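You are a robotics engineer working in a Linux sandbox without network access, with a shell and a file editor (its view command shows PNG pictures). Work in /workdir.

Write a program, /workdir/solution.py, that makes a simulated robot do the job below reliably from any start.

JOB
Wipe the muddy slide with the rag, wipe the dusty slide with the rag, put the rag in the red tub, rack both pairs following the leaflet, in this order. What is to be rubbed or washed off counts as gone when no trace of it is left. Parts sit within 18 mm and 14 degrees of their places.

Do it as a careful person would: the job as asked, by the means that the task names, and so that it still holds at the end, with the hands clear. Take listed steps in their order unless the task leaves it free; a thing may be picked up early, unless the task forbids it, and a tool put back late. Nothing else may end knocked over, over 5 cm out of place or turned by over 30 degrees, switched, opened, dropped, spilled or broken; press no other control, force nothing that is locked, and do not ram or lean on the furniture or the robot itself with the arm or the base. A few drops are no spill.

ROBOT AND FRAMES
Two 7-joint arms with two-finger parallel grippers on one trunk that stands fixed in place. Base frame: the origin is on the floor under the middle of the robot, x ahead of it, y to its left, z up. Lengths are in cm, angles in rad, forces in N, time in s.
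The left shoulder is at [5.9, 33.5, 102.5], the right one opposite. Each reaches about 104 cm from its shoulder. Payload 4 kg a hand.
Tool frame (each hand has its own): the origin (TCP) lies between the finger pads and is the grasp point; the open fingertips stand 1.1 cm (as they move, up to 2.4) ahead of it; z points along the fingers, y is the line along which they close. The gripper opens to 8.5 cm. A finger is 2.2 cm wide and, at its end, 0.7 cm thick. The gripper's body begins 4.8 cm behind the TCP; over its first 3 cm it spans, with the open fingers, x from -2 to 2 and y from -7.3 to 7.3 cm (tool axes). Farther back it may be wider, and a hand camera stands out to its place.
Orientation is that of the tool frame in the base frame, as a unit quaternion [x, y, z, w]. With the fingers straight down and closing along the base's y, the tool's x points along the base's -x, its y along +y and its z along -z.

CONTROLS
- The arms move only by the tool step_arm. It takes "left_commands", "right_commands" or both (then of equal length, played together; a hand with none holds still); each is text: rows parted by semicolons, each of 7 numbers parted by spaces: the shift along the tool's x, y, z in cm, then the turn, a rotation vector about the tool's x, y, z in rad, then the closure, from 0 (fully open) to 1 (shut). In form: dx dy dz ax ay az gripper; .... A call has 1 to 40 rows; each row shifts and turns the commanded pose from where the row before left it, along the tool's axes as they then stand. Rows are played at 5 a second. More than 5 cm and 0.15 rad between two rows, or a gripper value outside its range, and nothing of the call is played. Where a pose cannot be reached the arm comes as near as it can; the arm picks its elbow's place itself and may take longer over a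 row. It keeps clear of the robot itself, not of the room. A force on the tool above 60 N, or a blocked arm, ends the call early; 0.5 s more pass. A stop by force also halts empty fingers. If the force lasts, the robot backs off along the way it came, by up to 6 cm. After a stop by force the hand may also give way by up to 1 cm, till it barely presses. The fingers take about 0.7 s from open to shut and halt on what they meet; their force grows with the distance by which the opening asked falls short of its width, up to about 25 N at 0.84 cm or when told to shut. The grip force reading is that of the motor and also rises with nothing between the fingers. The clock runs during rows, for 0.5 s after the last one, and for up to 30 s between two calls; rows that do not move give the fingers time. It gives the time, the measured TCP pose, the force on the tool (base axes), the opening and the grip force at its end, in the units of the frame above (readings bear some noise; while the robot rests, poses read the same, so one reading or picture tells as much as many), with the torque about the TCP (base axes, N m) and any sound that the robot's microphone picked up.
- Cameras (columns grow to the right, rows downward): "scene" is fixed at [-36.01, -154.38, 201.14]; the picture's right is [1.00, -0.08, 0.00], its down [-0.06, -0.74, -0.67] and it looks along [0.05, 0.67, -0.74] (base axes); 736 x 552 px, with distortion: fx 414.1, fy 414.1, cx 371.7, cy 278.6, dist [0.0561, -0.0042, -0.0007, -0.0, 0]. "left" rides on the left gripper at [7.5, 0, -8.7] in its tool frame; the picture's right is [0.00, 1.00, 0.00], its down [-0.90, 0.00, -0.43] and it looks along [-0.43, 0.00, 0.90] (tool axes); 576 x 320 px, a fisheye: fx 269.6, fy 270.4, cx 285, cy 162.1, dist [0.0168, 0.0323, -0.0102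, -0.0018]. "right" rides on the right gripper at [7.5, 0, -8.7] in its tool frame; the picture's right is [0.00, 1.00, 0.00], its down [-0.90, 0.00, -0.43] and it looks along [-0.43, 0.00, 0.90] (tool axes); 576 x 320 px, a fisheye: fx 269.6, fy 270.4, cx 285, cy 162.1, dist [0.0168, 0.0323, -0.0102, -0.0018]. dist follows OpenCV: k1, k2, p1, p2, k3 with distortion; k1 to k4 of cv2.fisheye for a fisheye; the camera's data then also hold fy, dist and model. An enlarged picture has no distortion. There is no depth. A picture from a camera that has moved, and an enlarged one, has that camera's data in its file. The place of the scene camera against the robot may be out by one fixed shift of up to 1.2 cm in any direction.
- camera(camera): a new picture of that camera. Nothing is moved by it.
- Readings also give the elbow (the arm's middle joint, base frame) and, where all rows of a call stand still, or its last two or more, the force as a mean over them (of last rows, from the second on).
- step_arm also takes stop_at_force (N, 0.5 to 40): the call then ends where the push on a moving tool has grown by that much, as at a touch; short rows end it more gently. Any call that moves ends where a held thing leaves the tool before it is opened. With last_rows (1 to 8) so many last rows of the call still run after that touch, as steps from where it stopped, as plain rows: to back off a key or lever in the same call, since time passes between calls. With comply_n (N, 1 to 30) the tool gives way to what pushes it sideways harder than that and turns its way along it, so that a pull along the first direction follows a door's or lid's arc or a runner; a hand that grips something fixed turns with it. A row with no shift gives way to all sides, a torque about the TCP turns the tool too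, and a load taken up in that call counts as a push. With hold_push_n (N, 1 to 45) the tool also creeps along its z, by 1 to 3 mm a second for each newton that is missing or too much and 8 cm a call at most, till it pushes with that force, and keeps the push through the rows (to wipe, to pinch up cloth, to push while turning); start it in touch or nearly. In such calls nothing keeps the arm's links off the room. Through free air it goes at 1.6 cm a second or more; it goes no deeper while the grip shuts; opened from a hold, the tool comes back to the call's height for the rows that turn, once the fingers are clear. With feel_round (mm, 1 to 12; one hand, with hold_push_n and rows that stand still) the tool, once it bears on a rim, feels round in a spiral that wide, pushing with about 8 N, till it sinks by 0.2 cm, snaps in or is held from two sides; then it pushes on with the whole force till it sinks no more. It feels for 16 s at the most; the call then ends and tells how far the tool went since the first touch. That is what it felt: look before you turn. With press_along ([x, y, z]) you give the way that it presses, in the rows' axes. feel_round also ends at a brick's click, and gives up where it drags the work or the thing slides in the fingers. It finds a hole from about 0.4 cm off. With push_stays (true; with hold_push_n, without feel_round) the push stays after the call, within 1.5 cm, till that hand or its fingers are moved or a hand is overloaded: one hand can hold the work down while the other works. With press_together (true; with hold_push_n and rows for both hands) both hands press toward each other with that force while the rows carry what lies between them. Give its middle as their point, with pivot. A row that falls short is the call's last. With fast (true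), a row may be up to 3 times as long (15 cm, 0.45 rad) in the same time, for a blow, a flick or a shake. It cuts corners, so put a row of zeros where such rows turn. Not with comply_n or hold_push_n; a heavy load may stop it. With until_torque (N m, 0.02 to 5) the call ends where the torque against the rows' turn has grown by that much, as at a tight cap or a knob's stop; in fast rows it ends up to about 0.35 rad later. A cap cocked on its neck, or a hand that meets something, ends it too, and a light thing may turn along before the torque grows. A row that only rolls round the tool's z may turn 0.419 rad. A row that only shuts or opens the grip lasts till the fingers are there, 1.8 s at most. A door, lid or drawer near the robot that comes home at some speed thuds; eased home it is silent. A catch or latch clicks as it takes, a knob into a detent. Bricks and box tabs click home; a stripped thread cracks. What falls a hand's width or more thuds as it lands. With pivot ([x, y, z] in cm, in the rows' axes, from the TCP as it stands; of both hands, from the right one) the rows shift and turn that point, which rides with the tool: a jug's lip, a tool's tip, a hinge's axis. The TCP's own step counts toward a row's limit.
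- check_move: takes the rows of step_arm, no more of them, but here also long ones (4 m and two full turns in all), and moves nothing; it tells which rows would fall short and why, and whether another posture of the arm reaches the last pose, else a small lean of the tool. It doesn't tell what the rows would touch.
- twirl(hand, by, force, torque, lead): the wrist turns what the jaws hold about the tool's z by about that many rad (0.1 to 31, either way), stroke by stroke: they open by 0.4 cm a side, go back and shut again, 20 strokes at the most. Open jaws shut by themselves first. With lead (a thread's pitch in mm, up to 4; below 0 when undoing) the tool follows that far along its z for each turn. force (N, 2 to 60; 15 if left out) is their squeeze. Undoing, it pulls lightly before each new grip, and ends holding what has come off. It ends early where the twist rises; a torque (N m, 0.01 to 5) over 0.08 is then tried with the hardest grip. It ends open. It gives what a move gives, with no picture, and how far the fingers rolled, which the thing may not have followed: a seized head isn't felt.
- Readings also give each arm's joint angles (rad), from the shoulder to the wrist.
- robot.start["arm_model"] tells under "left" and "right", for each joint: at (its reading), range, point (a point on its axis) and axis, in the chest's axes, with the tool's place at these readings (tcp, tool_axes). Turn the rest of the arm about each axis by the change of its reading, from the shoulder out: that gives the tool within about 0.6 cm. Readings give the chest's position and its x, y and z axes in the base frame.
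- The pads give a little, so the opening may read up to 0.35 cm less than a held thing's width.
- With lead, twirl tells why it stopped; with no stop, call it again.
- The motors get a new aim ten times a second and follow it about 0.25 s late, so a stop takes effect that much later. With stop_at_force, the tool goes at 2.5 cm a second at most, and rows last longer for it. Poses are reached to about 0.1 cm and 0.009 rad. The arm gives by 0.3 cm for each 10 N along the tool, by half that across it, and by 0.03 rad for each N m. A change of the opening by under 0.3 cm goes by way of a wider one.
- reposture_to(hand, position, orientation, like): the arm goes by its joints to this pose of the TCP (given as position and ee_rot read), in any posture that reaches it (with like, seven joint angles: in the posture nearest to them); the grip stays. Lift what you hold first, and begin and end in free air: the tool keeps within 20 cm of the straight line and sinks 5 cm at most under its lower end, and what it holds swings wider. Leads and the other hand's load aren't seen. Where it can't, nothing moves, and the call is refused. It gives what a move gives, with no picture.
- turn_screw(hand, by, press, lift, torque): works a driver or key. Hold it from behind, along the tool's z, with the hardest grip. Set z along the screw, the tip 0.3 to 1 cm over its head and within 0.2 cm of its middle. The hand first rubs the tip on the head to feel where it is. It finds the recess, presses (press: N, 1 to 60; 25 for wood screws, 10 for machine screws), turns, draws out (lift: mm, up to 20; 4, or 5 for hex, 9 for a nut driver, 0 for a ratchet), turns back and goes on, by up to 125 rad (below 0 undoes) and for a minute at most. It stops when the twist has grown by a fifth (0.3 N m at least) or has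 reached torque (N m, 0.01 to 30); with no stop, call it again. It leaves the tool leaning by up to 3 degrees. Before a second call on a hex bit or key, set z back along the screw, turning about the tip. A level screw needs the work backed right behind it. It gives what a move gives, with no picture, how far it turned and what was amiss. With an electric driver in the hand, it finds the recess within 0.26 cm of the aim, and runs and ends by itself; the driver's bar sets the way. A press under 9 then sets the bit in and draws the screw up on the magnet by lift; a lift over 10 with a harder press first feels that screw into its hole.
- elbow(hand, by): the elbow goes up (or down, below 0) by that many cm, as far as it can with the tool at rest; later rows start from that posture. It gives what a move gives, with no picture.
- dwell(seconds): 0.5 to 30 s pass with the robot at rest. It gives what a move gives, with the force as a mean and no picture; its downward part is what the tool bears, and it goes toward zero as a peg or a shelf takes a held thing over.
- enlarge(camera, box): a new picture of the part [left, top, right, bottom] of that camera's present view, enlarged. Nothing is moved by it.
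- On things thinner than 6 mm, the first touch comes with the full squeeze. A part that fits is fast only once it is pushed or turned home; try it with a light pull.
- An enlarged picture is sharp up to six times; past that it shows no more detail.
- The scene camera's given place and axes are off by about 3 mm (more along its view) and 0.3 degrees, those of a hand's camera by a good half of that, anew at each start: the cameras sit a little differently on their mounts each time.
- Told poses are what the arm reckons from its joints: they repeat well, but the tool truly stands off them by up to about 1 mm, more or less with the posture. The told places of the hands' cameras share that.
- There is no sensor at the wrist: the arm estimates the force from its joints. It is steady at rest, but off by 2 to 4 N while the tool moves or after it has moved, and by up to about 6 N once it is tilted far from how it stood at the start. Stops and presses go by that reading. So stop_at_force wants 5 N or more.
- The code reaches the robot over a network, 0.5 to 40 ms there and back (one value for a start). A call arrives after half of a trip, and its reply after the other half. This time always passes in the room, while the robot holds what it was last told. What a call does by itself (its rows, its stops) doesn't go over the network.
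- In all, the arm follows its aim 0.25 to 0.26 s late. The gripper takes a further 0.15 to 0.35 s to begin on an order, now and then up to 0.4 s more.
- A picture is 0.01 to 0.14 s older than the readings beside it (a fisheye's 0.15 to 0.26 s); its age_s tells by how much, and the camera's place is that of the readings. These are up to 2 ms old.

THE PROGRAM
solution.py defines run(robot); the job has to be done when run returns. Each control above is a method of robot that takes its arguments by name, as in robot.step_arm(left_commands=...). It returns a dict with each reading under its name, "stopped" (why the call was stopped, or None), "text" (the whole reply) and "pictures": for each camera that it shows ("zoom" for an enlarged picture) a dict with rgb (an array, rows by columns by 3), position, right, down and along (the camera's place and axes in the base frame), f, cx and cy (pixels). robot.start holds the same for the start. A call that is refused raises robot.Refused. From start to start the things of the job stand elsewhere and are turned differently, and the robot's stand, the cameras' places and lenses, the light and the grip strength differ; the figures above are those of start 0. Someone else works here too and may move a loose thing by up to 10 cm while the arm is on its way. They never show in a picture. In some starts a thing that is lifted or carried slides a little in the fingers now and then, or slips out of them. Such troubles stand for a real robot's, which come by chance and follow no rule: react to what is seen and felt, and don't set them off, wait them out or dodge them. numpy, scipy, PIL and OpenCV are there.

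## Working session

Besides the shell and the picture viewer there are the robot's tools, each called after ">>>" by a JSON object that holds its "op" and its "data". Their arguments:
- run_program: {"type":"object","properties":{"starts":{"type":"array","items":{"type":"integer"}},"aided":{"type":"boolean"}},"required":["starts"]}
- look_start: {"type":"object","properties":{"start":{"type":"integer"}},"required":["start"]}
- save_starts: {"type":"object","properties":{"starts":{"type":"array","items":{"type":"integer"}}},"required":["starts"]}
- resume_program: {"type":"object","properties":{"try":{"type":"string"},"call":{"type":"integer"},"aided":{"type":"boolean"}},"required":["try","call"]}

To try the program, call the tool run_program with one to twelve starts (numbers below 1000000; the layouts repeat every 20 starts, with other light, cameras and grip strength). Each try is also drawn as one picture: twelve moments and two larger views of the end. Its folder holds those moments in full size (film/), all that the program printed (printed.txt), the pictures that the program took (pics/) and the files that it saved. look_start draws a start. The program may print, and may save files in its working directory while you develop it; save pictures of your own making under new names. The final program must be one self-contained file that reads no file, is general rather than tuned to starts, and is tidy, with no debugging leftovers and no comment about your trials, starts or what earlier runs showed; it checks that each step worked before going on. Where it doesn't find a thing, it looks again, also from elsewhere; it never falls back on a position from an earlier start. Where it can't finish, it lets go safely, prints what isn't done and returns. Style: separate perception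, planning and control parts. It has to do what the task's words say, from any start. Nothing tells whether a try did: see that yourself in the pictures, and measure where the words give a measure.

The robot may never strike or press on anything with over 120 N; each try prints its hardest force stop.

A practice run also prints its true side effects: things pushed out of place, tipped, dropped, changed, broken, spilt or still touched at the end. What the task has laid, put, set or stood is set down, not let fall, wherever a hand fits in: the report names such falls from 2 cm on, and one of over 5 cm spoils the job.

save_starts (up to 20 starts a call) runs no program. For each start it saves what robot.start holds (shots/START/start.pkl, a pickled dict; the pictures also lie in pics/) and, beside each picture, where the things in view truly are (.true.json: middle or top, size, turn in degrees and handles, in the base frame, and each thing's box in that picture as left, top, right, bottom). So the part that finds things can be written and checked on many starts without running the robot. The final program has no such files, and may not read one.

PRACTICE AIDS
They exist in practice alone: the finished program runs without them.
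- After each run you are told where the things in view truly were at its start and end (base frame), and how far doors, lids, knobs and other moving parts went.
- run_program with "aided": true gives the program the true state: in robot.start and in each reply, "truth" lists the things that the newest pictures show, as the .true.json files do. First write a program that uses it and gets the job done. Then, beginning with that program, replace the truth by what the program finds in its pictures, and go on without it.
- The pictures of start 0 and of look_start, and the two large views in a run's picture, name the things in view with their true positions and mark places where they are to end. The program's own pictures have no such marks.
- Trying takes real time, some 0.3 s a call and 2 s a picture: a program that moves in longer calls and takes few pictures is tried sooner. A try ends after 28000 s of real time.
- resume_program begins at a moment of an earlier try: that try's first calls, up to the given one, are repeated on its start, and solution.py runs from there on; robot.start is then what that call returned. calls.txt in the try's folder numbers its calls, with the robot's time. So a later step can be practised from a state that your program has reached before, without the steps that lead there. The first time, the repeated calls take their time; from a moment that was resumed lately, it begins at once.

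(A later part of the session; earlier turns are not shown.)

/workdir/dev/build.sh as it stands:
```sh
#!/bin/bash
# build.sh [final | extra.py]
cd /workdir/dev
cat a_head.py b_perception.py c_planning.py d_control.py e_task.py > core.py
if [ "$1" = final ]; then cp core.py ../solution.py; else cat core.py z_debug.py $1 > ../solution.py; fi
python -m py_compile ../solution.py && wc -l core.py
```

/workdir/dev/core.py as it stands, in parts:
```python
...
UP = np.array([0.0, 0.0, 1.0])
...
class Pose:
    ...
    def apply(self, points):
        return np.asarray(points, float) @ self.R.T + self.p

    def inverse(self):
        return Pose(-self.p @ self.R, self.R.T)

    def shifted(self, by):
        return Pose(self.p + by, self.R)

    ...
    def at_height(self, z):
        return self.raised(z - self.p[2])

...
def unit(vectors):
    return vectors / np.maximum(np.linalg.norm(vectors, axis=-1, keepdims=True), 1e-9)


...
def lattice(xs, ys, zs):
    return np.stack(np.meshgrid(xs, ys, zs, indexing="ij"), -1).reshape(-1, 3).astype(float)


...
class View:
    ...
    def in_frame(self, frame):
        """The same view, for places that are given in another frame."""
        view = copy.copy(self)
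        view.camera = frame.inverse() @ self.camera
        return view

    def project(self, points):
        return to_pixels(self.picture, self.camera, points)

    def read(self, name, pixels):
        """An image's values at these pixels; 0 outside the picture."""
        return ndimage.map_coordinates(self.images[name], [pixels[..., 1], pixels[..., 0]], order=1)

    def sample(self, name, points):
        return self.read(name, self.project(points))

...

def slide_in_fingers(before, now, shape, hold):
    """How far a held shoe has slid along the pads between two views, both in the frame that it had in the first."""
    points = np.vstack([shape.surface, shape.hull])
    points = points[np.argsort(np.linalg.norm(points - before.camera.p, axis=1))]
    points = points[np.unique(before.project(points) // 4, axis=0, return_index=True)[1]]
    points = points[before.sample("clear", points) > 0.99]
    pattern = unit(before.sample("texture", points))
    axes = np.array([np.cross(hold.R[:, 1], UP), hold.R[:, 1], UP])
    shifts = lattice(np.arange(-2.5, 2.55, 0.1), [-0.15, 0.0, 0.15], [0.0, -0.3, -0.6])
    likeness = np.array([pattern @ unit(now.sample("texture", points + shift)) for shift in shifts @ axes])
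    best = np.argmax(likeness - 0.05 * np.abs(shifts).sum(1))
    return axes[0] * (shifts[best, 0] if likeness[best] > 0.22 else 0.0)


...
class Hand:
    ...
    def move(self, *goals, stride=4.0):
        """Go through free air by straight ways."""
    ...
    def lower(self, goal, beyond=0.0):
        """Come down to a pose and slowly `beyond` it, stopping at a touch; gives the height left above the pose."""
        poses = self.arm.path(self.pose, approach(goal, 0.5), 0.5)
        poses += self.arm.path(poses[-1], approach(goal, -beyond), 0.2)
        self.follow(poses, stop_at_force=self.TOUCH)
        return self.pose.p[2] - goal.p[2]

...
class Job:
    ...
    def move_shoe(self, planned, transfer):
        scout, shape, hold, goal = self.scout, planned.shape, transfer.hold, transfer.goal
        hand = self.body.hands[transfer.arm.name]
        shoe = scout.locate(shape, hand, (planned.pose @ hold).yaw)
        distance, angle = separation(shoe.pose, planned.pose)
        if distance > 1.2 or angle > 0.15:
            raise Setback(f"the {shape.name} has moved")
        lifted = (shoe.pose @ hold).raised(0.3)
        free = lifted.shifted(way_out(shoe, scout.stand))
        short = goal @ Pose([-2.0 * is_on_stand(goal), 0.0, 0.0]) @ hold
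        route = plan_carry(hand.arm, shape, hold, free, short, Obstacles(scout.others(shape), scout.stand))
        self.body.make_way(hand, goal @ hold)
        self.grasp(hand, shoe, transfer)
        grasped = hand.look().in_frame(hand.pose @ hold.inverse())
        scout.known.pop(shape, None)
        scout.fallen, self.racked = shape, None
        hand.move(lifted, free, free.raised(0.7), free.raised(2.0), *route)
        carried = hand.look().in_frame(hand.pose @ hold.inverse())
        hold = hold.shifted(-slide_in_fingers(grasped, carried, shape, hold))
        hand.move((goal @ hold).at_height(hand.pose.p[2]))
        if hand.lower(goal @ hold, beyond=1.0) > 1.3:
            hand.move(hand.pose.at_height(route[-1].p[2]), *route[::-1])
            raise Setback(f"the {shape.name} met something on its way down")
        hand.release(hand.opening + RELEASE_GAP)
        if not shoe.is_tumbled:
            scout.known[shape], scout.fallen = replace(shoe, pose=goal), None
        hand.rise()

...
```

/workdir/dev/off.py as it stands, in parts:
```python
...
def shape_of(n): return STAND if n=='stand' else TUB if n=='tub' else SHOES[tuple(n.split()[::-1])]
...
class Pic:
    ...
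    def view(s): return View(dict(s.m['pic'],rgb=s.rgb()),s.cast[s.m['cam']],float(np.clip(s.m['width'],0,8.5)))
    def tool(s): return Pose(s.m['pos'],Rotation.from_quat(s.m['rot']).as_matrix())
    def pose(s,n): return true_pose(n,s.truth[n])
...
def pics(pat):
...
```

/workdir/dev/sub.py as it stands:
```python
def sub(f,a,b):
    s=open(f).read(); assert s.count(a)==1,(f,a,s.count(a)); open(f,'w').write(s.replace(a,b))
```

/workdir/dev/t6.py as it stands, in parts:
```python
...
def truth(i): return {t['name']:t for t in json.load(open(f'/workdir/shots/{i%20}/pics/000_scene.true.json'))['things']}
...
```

View /workdir/pics/v.png

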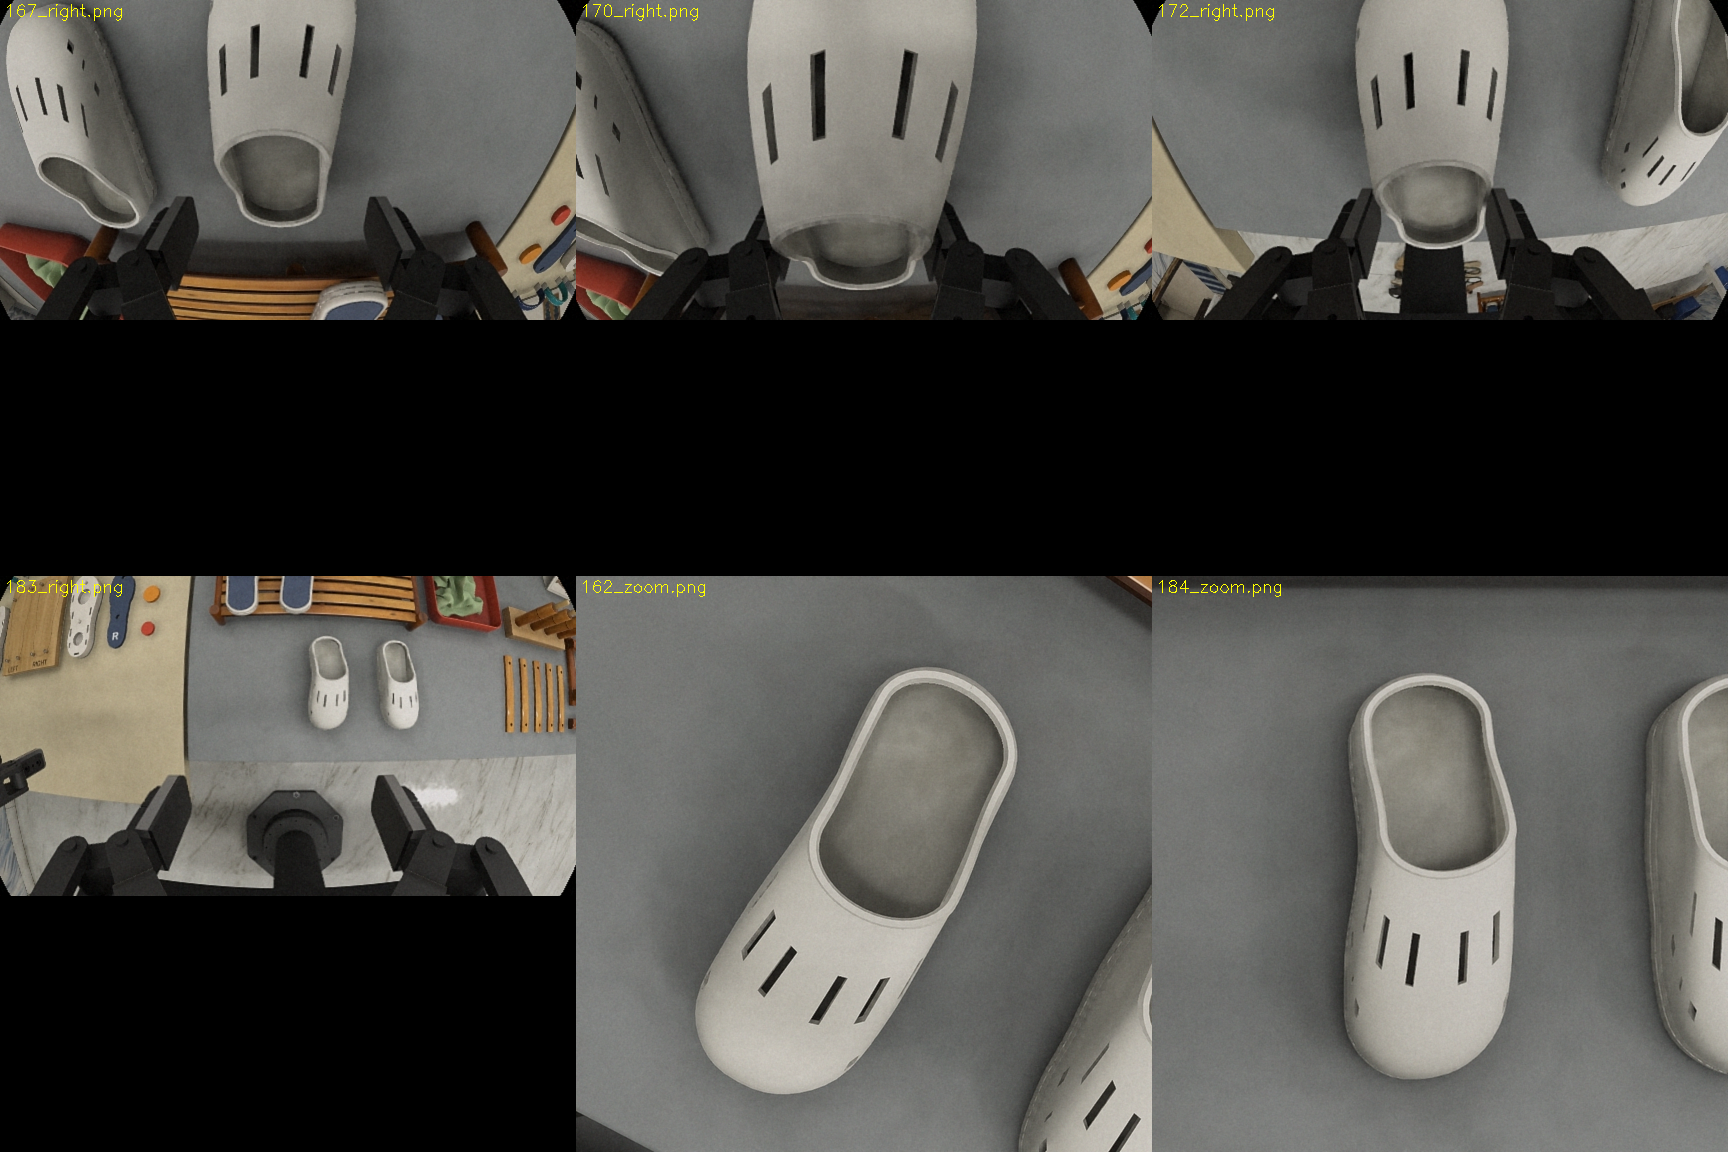

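```bash
cd /workdir/dev; cat > t28.py <<'E'
from off import *
np.set_printoptions(suppress=True,linewidth=200)
def est(before, now, shape, hold):
    points = np.vstack([shape.surface, shape.hull])
    points = points[np.argsort(np.linalg.norm(points - before.camera.p, axis=1))]
    points = points[np.unique(before.project(points) // 4, axis=0, return_index=True)[1]]
    points = points[before.sample("clear", points) > 0.99]
    pattern = unit(before.sample("texture", points))
    shifts = lattice(np.arange(-2.4, 2.5, 0.15), [-0.15, 0.0, 0.15], np.arange(-1.2, 2.8, 0.3))
    likeness = np.array([pattern @ unit(now.sample("texture", points + shift)) for shift in shifts @ hold.R.T])
    best = np.argmax(likeness - 0.05 * np.linalg.norm(shifts,axis=1))
    return shifts[best], likeness[best]
E=[]
for pat in sys.argv[1:]:
    P=[p for p in pics(pat) if p.m['why'][-2:]==['move_shoe','look']]
    for a,b in zip(P,P[1:]):
        if a.run!=b.run or b.n-a.n>4 or a.tool().p[2]>79: continue
        n=min((k for k in a.truth if 'slide' in k or 'clog' in k),key=lambda k:np.linalg.norm(a.truth[k]['centre']-a.tool().p))
        if a.truth[n]['tilt']>3: continue
        hold=a.pose(n).inverse()@a.tool()
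        tr=b.tool().inverse().apply(b.truth[n]['centre'])-a.tool().inverse().apply(a.truth[n]['centre'])
        t0=time.time(); s,l=est(a.view().in_frame(a.tool()@hold.inverse()),b.view().in_frame(b.tool()@hold.inverse()),shape_of(n),hold)
        E.append(np.r_[s-tr,l])
        if np.linalg.norm(tr)>.55 or np.linalg.norm(s-tr)>.55: print(a.name,n,'true',tr.round(1),'world',(b.tool().R@tr).round(1),'est',s.round(2),round(l,2),'tilt',b.truth[n]['tilt'],f'{time.time()-t0:.1f}s',flush=True)
E=np.array(E); print(len(E),E.mean(0),E.std(0),np.percentile(E[:,3],[0,5,50]))
E
(python t28.py '009_*' '010_*' '012_*' > /tmp/a.txt 2>&1 & python t28.py '016_*' '018_*' '019_*' > /tmp/b.txt 2>&1; wait); cat /tmp/a.txt /tmp/b.txt
```

```text
010_start10:88 right slide true [ 0.3 -0.   0.2] world [ 0.2  0.  -0.2] est [0.45 0.   0.9 ] 0.3 tilt 2 0.9s
010_start4:131 left slide true [0.2 0.  0.4] world [ 0.2 -0.  -0.4] est [0.3  0.15 0.9 ] 0.42 tilt 3 0.5s
012_start4:60 left slide true [ 0.2 -0.   0.4] world [ 0.2 -0.  -0.4] est [0.3  0.15 0.9 ] 0.53 tilt 2 0.7s
40 [0.00820009 0.02094271 0.00966704 0.80470221] [0.07365791 0.06468091 0.18389999 0.16202815] [0.29817986 0.52408237 0.87019327]
016_start31:106 right slide true [ 0.4 -0.1  1. ] world [ 0.5  0.1 -1. ] est [0.3 0.  0.6] 0.23 tilt 5 0.7s
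016_start31:126 left clog true [-2.9  0.1  3.2] world [-2.3 -0.1 -3.6] est [-2.4  0.   2.7] 0.39 tilt 0 0.6s
018_start41:175 left clog true [ 0.5 -0.   0.2] world [ 0.5  0.  -0.2] est [-0.15  0.    0.  ] 0.64 tilt 3 0.4s
122 [-0.00540201 -0.00028826 -0.01056656  0.80292485] [0.11537423 0.08339116 0.10713318 0.12221473] [0.22868606 0.64408858 0.82372802]
```

```bash
cd /workdir/dev; python - <<'E'
from sub import sub
sub('b_perception.py','''    axes = np.array([np.cross(hold.R[:, 1], UP), hold.R[:, 1], UP])
    shifts = lattice(np.arange(-2.5, 2.55, 0.1), [-0.15, 0.0, 0.15], [0.0, -0.3, -0.6])
    likeness = np.array([pattern @ unit(now.sample("texture", points + shift)) for shift in shifts @ axes])
    best = np.argmax(likeness - 0.05 * np.abs(shifts).sum(1))
    return axes[0] * (shifts[best, 0] if likeness[best] > 0.22 else 0.0)
''','''    shifts = lattice(np.arange(-2.4, 2.5, 0.15), [-0.15, 0.0, 0.15], np.arange(-1.2, 2.8, 0.3)) @ hold.R.T
    likeness = np.array([pattern @ unit(now.sample("texture", points + shift)) for shift in shifts])
    best = np.argmax(likeness - 0.05 * np.linalg.norm(shifts, axis=1))
    return shifts[best] if likeness[best] > 0.22 else np.zeros(3)
''')
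sub('b_perception.py','between two views, both in the frame','between two views, all in the frame')
sub('e_task.py','''        hold = hold.shifted(-slide_in_fingers(grasped, carried, shape, hold))
        hand.move((goal @ hold).at_height(hand.pose.p[2]))
        if hand.lower(goal @ hold, beyond=1.0) > 1.3:
''','''        slid = slide_in_fingers(grasped, carried, shape, hold)
        place = goal @ hold.shifted(-slid)
        hand.move(place.at_height(max(hand.pose.p[2], place.p[2] + 2.0)))
        if hand.lower(place, beyond=1.0 + abs(slid[2])) > 1.3:
''')
s=open('b_perception.py').read().replace('trials','candidates').replace('slide_in_fingers','shift_in_fingers'); open('b_perception.py','w').write(s)
for f in ('e_task.py','z_debug.py'):
    s=open(f).read().replace('slide_in_fingers','shift_in_fingers'); open(f,'w').write(s)
E
./build.sh; awk 'length>120{print FILENAME": "FNR}' core.py
```

```text
1632 core.py
```

>>> {"op": "run_program", "data": {"starts": [1100,6605,7706,8807,9908,11009], "aided": true}}

```text
start 1100: the program ran to its end; ended at 332 s after 178 calls; force stops 0; side effects: none; picture: runs/021_start1100/film.png
truly, at the start (base frame, cm): rag middle [60.2, -28.6, 74.6], its own corners [[49.7, -19.5, 74.1], [50.0, -37.3, 74.1], [70.9, -33.2, 74.1], [70.1, -23.1, 74.1]], 74% lying open; muddy slide middle [59.0, -3.8, 76.8], turned -6.0 degrees; dusty slide middle [59.2, 19.9, 76.8], turned -86.0 degrees; tub top [81.5, -32.0, 74.4], turned -90.0 degrees; left small clog middle [59.9, 5.9, 76.6], turned 177.0 degrees; right small clog middle [60.5, -15.4, 76.6], turned -174.0 degrees; bamboo slat middle [60.7, -44.9, 74.4], turned -90.0 degrees; bamboo slat middle [60.7, -50.2, 74.4], turned -90.0 degrees; bamboo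 post middle [77.0, -47.6, 82.9], turned -90.0 degrees; red tub middle [81.5, -32.0, 76.0], turned -90.0 degrees
truly, at the end (base frame, cm): rag middle [82.2, -31.8, 76.0], its own corners [[80.9, -29.3, 74.5], [78.3, -38.2, 74.9], [89.1, -27.3, 74.5], [84.5, -33.8, 74.5]], 33% lying open; muddy slide middle [79.9, 11.3, 81.4], turned -1.0 degrees; dusty slide middle [79.9, 3.0, 81.4], turned 1.0 degrees; tub top [81.5, -32.0, 74.4], turned -90.0 degrees; left small clog middle [80.1, -5.5, 81.2], turned 0.0 degrees; right small clog middle [80.1, -13.4, 81.2], turned 1.0 degrees; bamboo slat middle [60.7, -44.9, 74.4], turned -90.0 degrees; bamboo slat middle [60.7, -50.2, 74.4], turned -90.0 degrees; bamboo slat middle [60.8, -55.5, 74.4], turned -90.0 degrees; bamboo slat middle [60.9, -60.8, 74.4], turned -90.0 degrees; bamboo post middle [77.0, -47.6, 82.9], turned -90.0 degrees; bamboo post middle [77.0, -53.2, 82.9], turned -90.0 degrees; bamboo slat middle [61.0, -66.1, 74.4], turned -90.0 degrees; bamboo post middle [77.0, -58.8, 82.9], turned -90.0 degrees; heel cushion middle [72.0, 31.3, 74.4], turned 90.0 degrees; bamboo post middle [77.0, -64.4, 82.9], turned -90.0 degrees
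While trying to rack the left clog: the left clog is no longer under the fingers
While trying to rack the left clog: the left clog has moved
The job is done.
t 331.7 calls 178

start 6605: the program ran to its end; ended at 329 s after 169 calls; force stops 0; side effects: none; picture: runs/021_start6605/film.png
truly, at the start (base frame, cm): rag middle [45.2, -23.6, 74.6], its own corners [[34.7, -14.5, 74.1], [35.0, -32.3, 74.1], [55.9, -28.2, 74.1], [55.1, -18.1, 74.1]], 74% lying open; muddy slide middle [45.4, 0.1, 76.8], turned -2.0 degrees; dusty slide middle [43.2, 20.9, 76.8], turned 7.0 degrees; tub top [66.5, -27.0, 74.4], turned -90.0 degrees; left small clog middle [43.7, 9.9, 76.6], turned -178.0 degrees; right small clog middle [41.6, -9.2, 76.6], turned -178.0 degrees; bamboo post middle [62.0, -42.6, 82.9], turned -90.0 degrees; heel cushion middle [57.0, 36.3, 74.4], turned 90.0 degrees; bamboo slat middle [45.7, -39.9, 74.4], turned -90.0 degrees; red tub middle [66.5, -27.0, 76.0], turned -90.0 degrees; bamboo sandal stand middle [66.0, 3.5, 79.0], turned -90.0 degrees
truly, at the end (base frame, cm): rag middle [66.0, -28.0, 76.1], its own corners [[59.5, -25.2, 74.8], [58.9, -31.4, 74.5], [65.2, -33.0, 74.5], [72.9, -25.9, 75.0]], 34% lying open; muddy slide middle [64.6, 15.7, 81.4], turned 0.0 degrees; dusty slide middle [65.1, 7.7, 81.4], turned 1.0 degrees; tub top [66.5, -27.0, 74.4], turned -90.0 degrees; left small clog middle [64.8, -0.6, 81.2], turned 0.0 degrees; right small clog middle [64.8, -8.9, 81.2], turned 0.0 degrees; bamboo post middle [62.0, -42.6, 82.9], turned -90.0 degrees; bamboo post middle [62.0, -48.2, 82.9], turned -90.0 degrees; bamboo post middle [62.0, -53.8, 82.9], turned -90.0 degrees; bamboo post middle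 [62.0, -59.4, 82.9], turned -90.0 degrees; bamboo slat middle [45.7, -45.2, 74.4], turned -90.0 degrees; bamboo slat middle [45.7, -39.9, 74.4], turned -90.0 degrees; bamboo slat middle [45.8, -50.5, 74.4], turned -90.0 degrees; heel cushion middle [57.0, 36.3, 74.4], turned 90.0 degrees; bamboo slat middle [45.9, -55.8, 74.4], turned -90.0 degrees; post holder middle [62.0, -51.0, 75.2], turned -90.0 degrees
The job is done.
t 329.2 calls 169

start 7706: the program ran to its end; ended at 315 s after 168 calls; force stops 0; side effects: none; picture: runs/021_start7706/film.png
truly, at the start (base frame, cm): rag middle [45.2, -13.6, 74.6], its own corners [[34.7, -4.5, 74.1], [35.0, -22.3, 74.1], [55.9, -18.2, 74.1], [55.1, -8.1, 74.1]], 74% lying open; muddy slide middle [44.6, 11.7, 76.8], turned -3.0 degrees; dusty slide middle [44.2, 31.3, 76.8], turned -3.0 degrees; tub top [66.5, -17.0, 74.4], turned -90.0 degrees; left small clog middle [44.0, 21.5, 76.6], turned 179.0 degrees; right small clog middle [43.2, 1.9, 76.6], turned -174.0 degrees; heel cushion middle [57.0, 46.3, 74.4], turned 90.0 degrees; ball cushion middle [64.5, 46.3, 74.4], turned 90.0 degrees; right footbed middle [62.6, 53.8, 74.4], turned 0.0 degrees; red tub middle [66.5, -17.0, 76.0], turned -90.0 degrees; bamboo slat middle [45.6, -29.9, 74.4], turned -90.0 degrees; bamboo post middle [62.0, -32.6, 82.9], turned -90.0 degrees; heel cup middle [76.3, 47.8, 76.5], turned 0.0 degrees; bamboo sandal stand middle [66.0, 13.5, 79.0], turned -90.0 degrees; right sandal sole middle [62.5, 63.2, 75.4], turned 0.0 degrees; bamboo slat middle [45.7, -35.2, 74.4], turned -90.0 degrees
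truly, at the end (base frame, cm): rag middle [66.5, -17.1, 76.0], its own corners [[60.7, -17.3, 75.2], [60.6, -20.4, 75.0], [71.2, -24.1, 75.7], [67.8, -14.6, 74.5]], 35% lying open; muddy slide middle [64.7, 26.0, 81.4], turned -1.0 degrees; dusty slide middle [65.0, 17.9, 81.4], turned 2.0 degrees; tub top [66.5, -17.0, 74.4], turned -90.0 degrees; left small clog middle [64.5, 9.4, 81.2], turned 0.0 degrees; right small clog middle [65.0, 1.2, 81.2], turned 0.0 degrees; bamboo post middle [62.0, -43.8, 82.9], turned -90.0 degrees; bamboo post middle [62.0, -49.4, 82.9], turned -90.0 degrees; bamboo post middle [62.0, -38.2, 82.9], turned -90.0 degrees; bamboo post middle [62.0, -32.6, 82.9], turned -90.0 degrees; bamboo slat middle [45.9, -45.8, 74.4], turned -90.0 degrees; bamboo slat middle [45.8, -40.5, 74.4], turned -90.0 degrees; heel cushion middle [57.0, 46.3, 74.4], turned 90.0 degrees; bamboo slat middle [46.0, -51.1, 74.4], turned -90.0 degrees; bamboo slat middle [45.7, -35.2, 74.4], turned -90.0 degrees; post holder middle [62.0, -41.0, 75.2], turned -90.0 degrees
The job is done.
t 315.2 calls 168

start 8807: the program ran to its end; ended at 328 s after 185 calls; force stops 0; side effects: none; picture: runs/021_start8807/film.png
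truly, at the start (base frame, cm): rag middle [55.2, -18.6, 74.6], its own corners [[44.7, -9.5, 74.1], [45.0, -27.3, 74.1], [65.9, -23.2, 74.1], [65.1, -13.1, 74.1]], 74% lying open; muddy slide middle [55.0, 5.7, 76.8], turned 4.0 degrees; dusty slide middle [55.9, 26.5, 76.8], turned -2.0 degrees; tub top [76.5, -22.0, 74.4], turned -90.0 degrees; left small clog middle [53.9, 14.9, 76.6], turned -178.0 degrees; right small clog middle [53.5, -5.3, 76.6], turned -180.0 degrees; bamboo slat middle [55.7, -34.9, 74.4], turned -90.0 degrees; bamboo post middle [72.0, -37.6, 82.9], turned -90.0 degrees; red tub middle [76.5, -22.0, 76.0], turned -90.0 degrees; bamboo slat middle [55.7, -40.2, 74.4], turned -90.0 degrees; bamboo post middle [72.0, -43.2, 82.9], turned -90.0 degrees; bamboo sandal stand middle [76.0, 8.5, 79.0], turned -90.0 degrees; bamboo slat middle [55.8, -45.5, 74.4], turned -90.0 degrees; heel cushion middle [67.0, 41.3, 74.4], turned 90.0 degrees; bamboo post middle [72.0, -48.8, 82.9], turned -90.0 degrees
truly, at the end (base frame, cm): rag middle [77.5, -23.3, 76.4], its own corners [[73.3, -21.7, 74.5], [70.1, -25.8, 74.7], [79.6, -23.7, 74.5], [85.2, -18.1, 78.8]], 26% lying open; muddy slide middle [74.8, 21.0, 81.4], turned 1.0 degrees; dusty slide middle [75.0, 12.6, 81.4], turned 1.0 degrees; tub top [76.5, -22.0, 74.4], turned -90.0 degrees; left small clog middle [75.0, 4.0, 81.2], turned 0.0 degrees; right small clog middle [74.8, -3.6, 81.2], turned 1.0 degrees; bamboo slat middle [55.8, -45.5, 74.4], turned -90.0 degrees; bamboo slat middle [55.7, -40.2, 74.4], turned -90.0 degrees; bamboo slat middle [55.9, -50.8, 74.4], turned -90.0 degrees; bamboo slat middle [55.7, -34.9, 74.4], turned -90.0 degrees; bamboo post middle [72.0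, -43.2, 82.9], turned -90.0 degrees; bamboo post middle [72.0, -48.8, 82.9], turned -90.0 degrees; bamboo slat middle [56.0, -56.1, 74.4], turned -90.0 degrees; bamboo post middle [72.0, -37.6, 82.9], turned -90.0 degrees; bamboo post middle [72.0, -54.4, 82.9], turned -90.0 degrees; heel cushion middle [67.0, 41.3, 74.4], turned 90.0 degrees
While trying to rack the right slide: the shoe slipped out of the left hand
The job is done.
t 327.5 calls 185

start 9908: the program ran to its end; ended at 305 s after 162 calls; force stops 0; side effects: none; picture: runs/021_start9908/film.png
truly, at the start (base frame, cm): rag middle [50.2, -13.6, 74.6], its own corners [[39.7, -4.5, 74.1], [40.0, -22.3, 74.1], [60.9, -18.2, 74.1], [60.1, -8.1, 74.1]], 74% lying open; muddy slide middle [49.9, 10.0, 76.8], turned 0.0 degrees; dusty slide middle [42.3, 36.8, 76.8], turned -21.0 degrees; tub top [71.5, -17.0, 74.4], turned -90.0 degrees; left small clog middle [50.0, 19.8, 76.6], turned 179.0 degrees; right small clog middle [48.1, 0.5, 76.6], turned -175.0 degrees; bamboo slat middle [50.6, -29.9, 74.4], turned -90.0 degrees; heel cushion middle [62.0, 46.3, 74.4], turned 90.0 degrees
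truly, at the end (base frame, cm): rag middle [72.0, -17.1, 76.3], its own corners [[68.1, -13.7, 74.6], [72.4, -19.2, 74.5], [74.4, -22.3, 74.5], [75.5, -12.2, 74.8]], 33% lying open; muddy slide middle [69.9, 25.9, 81.4], turned 0.0 degrees; dusty slide middle [69.7, 17.7, 81.4], turned 0.0 degrees; tub top [71.5, -17.0, 74.4], turned -90.0 degrees; left small clog middle [69.8, 9.1, 81.2], turned -2.0 degrees; right small clog middle [69.7, 1.2, 81.2], turned 3.0 degrees; bamboo post middle [67.0, -43.8, 82.9], turned -90.0 degrees; bamboo post middle [67.0, -49.4, 82.9], turned -90.0 degrees; bamboo post middle [67.0, -38.2, 82.9], turned -90.0 degrees; bamboo slat middle [50.9, -45.8, 74.4], turned -90.0 degrees; bamboo slat middle [50.8, -40.5, 74.4], turned -90.0 degrees; bamboo slat middle [51.0, -51.1, 74.4], turned -90.0 degrees; bamboo post middle [67.0, -32.6, 82.9], turned -90.0 degrees; bamboo slat middle [50.7, -35.2, 74.4], turned -90.0 degrees; heel cushion middle [62.0, 46.3, 74.4], turned 90.0 degrees; bamboo slat middle [50.6, -29.9, 74.4], turned -90.0 degrees
The job is done.
t 304.7 calls 162

start 11009: the program ran to its end; ended at 311 s after 160 calls; force stops 0; side effects: none; picture: runs/021_start11009/film.png
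truly, at the start (base frame, cm): rag middle [55.2, -8.6, 74.6], its own corners [[44.7, 0.5, 74.1], [45.0, -17.3, 74.1], [65.9, -13.2, 74.1], [65.1, -3.1, 74.1]], 74% lying open; muddy slide middle [53.6, 15.5, 76.8], turned 0.0 degrees; dusty slide middle [55.8, 36.0, 76.8], turned -5.0 degrees; tub top [76.5, -12.0, 74.4], turned -90.0 degrees; left small clog middle [51.6, 24.6, 76.6], turned -177.0 degrees; right small clog middle [54.3, 6.5, 76.6], turned 178.0 degrees; bamboo slat middle [55.6, -24.9, 74.4], turned -90.0 degrees; bamboo slat middle [55.7, -30.2, 74.4], turned -90.0 degrees; bamboo post middle [72.0, -27.6, 82.9], turned -90.0 degrees
truly, at the end (base frame, cm): rag middle [76.8, -12.3, 76.6], its own corners [[74.1, -6.5, 74.6], [70.7, -10.7, 74.5], [72.8, -19.2, 74.6], [80.3, -8.4, 74.5]], 33% lying open; muddy slide middle [74.6, 30.6, 81.4], turned 0.0 degrees; dusty slide middle [74.9, 22.5, 81.4], turned 2.0 degrees; tub top [76.5, -12.0, 74.4], turned -90.0 degrees; left small clog middle [74.4, 14.0, 81.2], turned -1.0 degrees; right small clog middle [75.0, 6.2, 81.2], turned 4.0 degrees; bamboo slat middle [56.0, -46.1, 74.4], turned -90.0 degrees; bamboo slat middle [55.9, -40.8, 74.4], turned -90.0 degrees; bamboo slat middle [55.8, -35.5, 74.4], turned -90.0 degrees; bamboo post middle [72.0, -44.4, 82.9], turned -90.0 degrees; bamboo post middle [72.0, -38.8, 82.9], turned -90.0 degrees; bamboo slat middle [55.7, -30.2, 74.4], turned -90.0 degrees; bamboo post middle [72.0, -33.2, 82.9], turned -90.0 degrees; heel cushion middle [67.0, 51.3, 74.4], turned 90.0 degrees; top rail middle [49.7, -66.5, 75.5], turned -90.0 degrees; bamboo slat middle [55.6, -24.9, 74.4], turned -90.0 degrees
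The job is done.
t 311.1 calls 160
```

```bash
cd /workdir/dev && cat build.sh && grep -n "0.98" *.py | head -20
```

```text
#!/bin/bash
# build.sh [final | extra.py]
cd /workdir/dev
cat a_head.py b_perception.py c_planning.py d_control.py e_task.py > core.py
if [ "$1" = final ]; then cp core.py ../solution.py; else cat core.py z_debug.py $1 > ../solution.py; fi
python -m py_compile ../solution.py && wc -l core.py
b_perception.py:114:        (-3.14, -1.88, 4.08), (-1.81, -1.83, 4.74), (-0.87, -1.77, 5.0), (-0.1, -0.98, 5.03), (0.15, 0.36, 5.03),
b_perception.py:215:                           *(trace(rim * [scale, scale, 1], 0.15)[:, :3] for scale in (1.0, 0.98, 0.96))]))
core.py:259:        (-3.14, -1.88, 4.08), (-1.81, -1.83, 4.74), (-0.87, -1.77, 5.0), (-0.1, -0.98, 5.03), (0.15, 0.36, 5.03),
core.py:360:                           *(trace(rim * [scale, scale, 1], 0.15)[:, :3] for scale in (1.0, 0.98, 0.96))]))
core.py:1521:        return bool(rag) and (np.abs(tub.pose.inverse().apply(rag.cells)[:, :2]) < TUB_HALF + 0.3).all(1).mean() > 0.98
e_task.py:342:        return bool(rag) and (np.abs(tub.pose.inverse().apply(rag.cells)[:, :2]) < TUB_HALF + 0.3).all(1).mean() > 0.98
```

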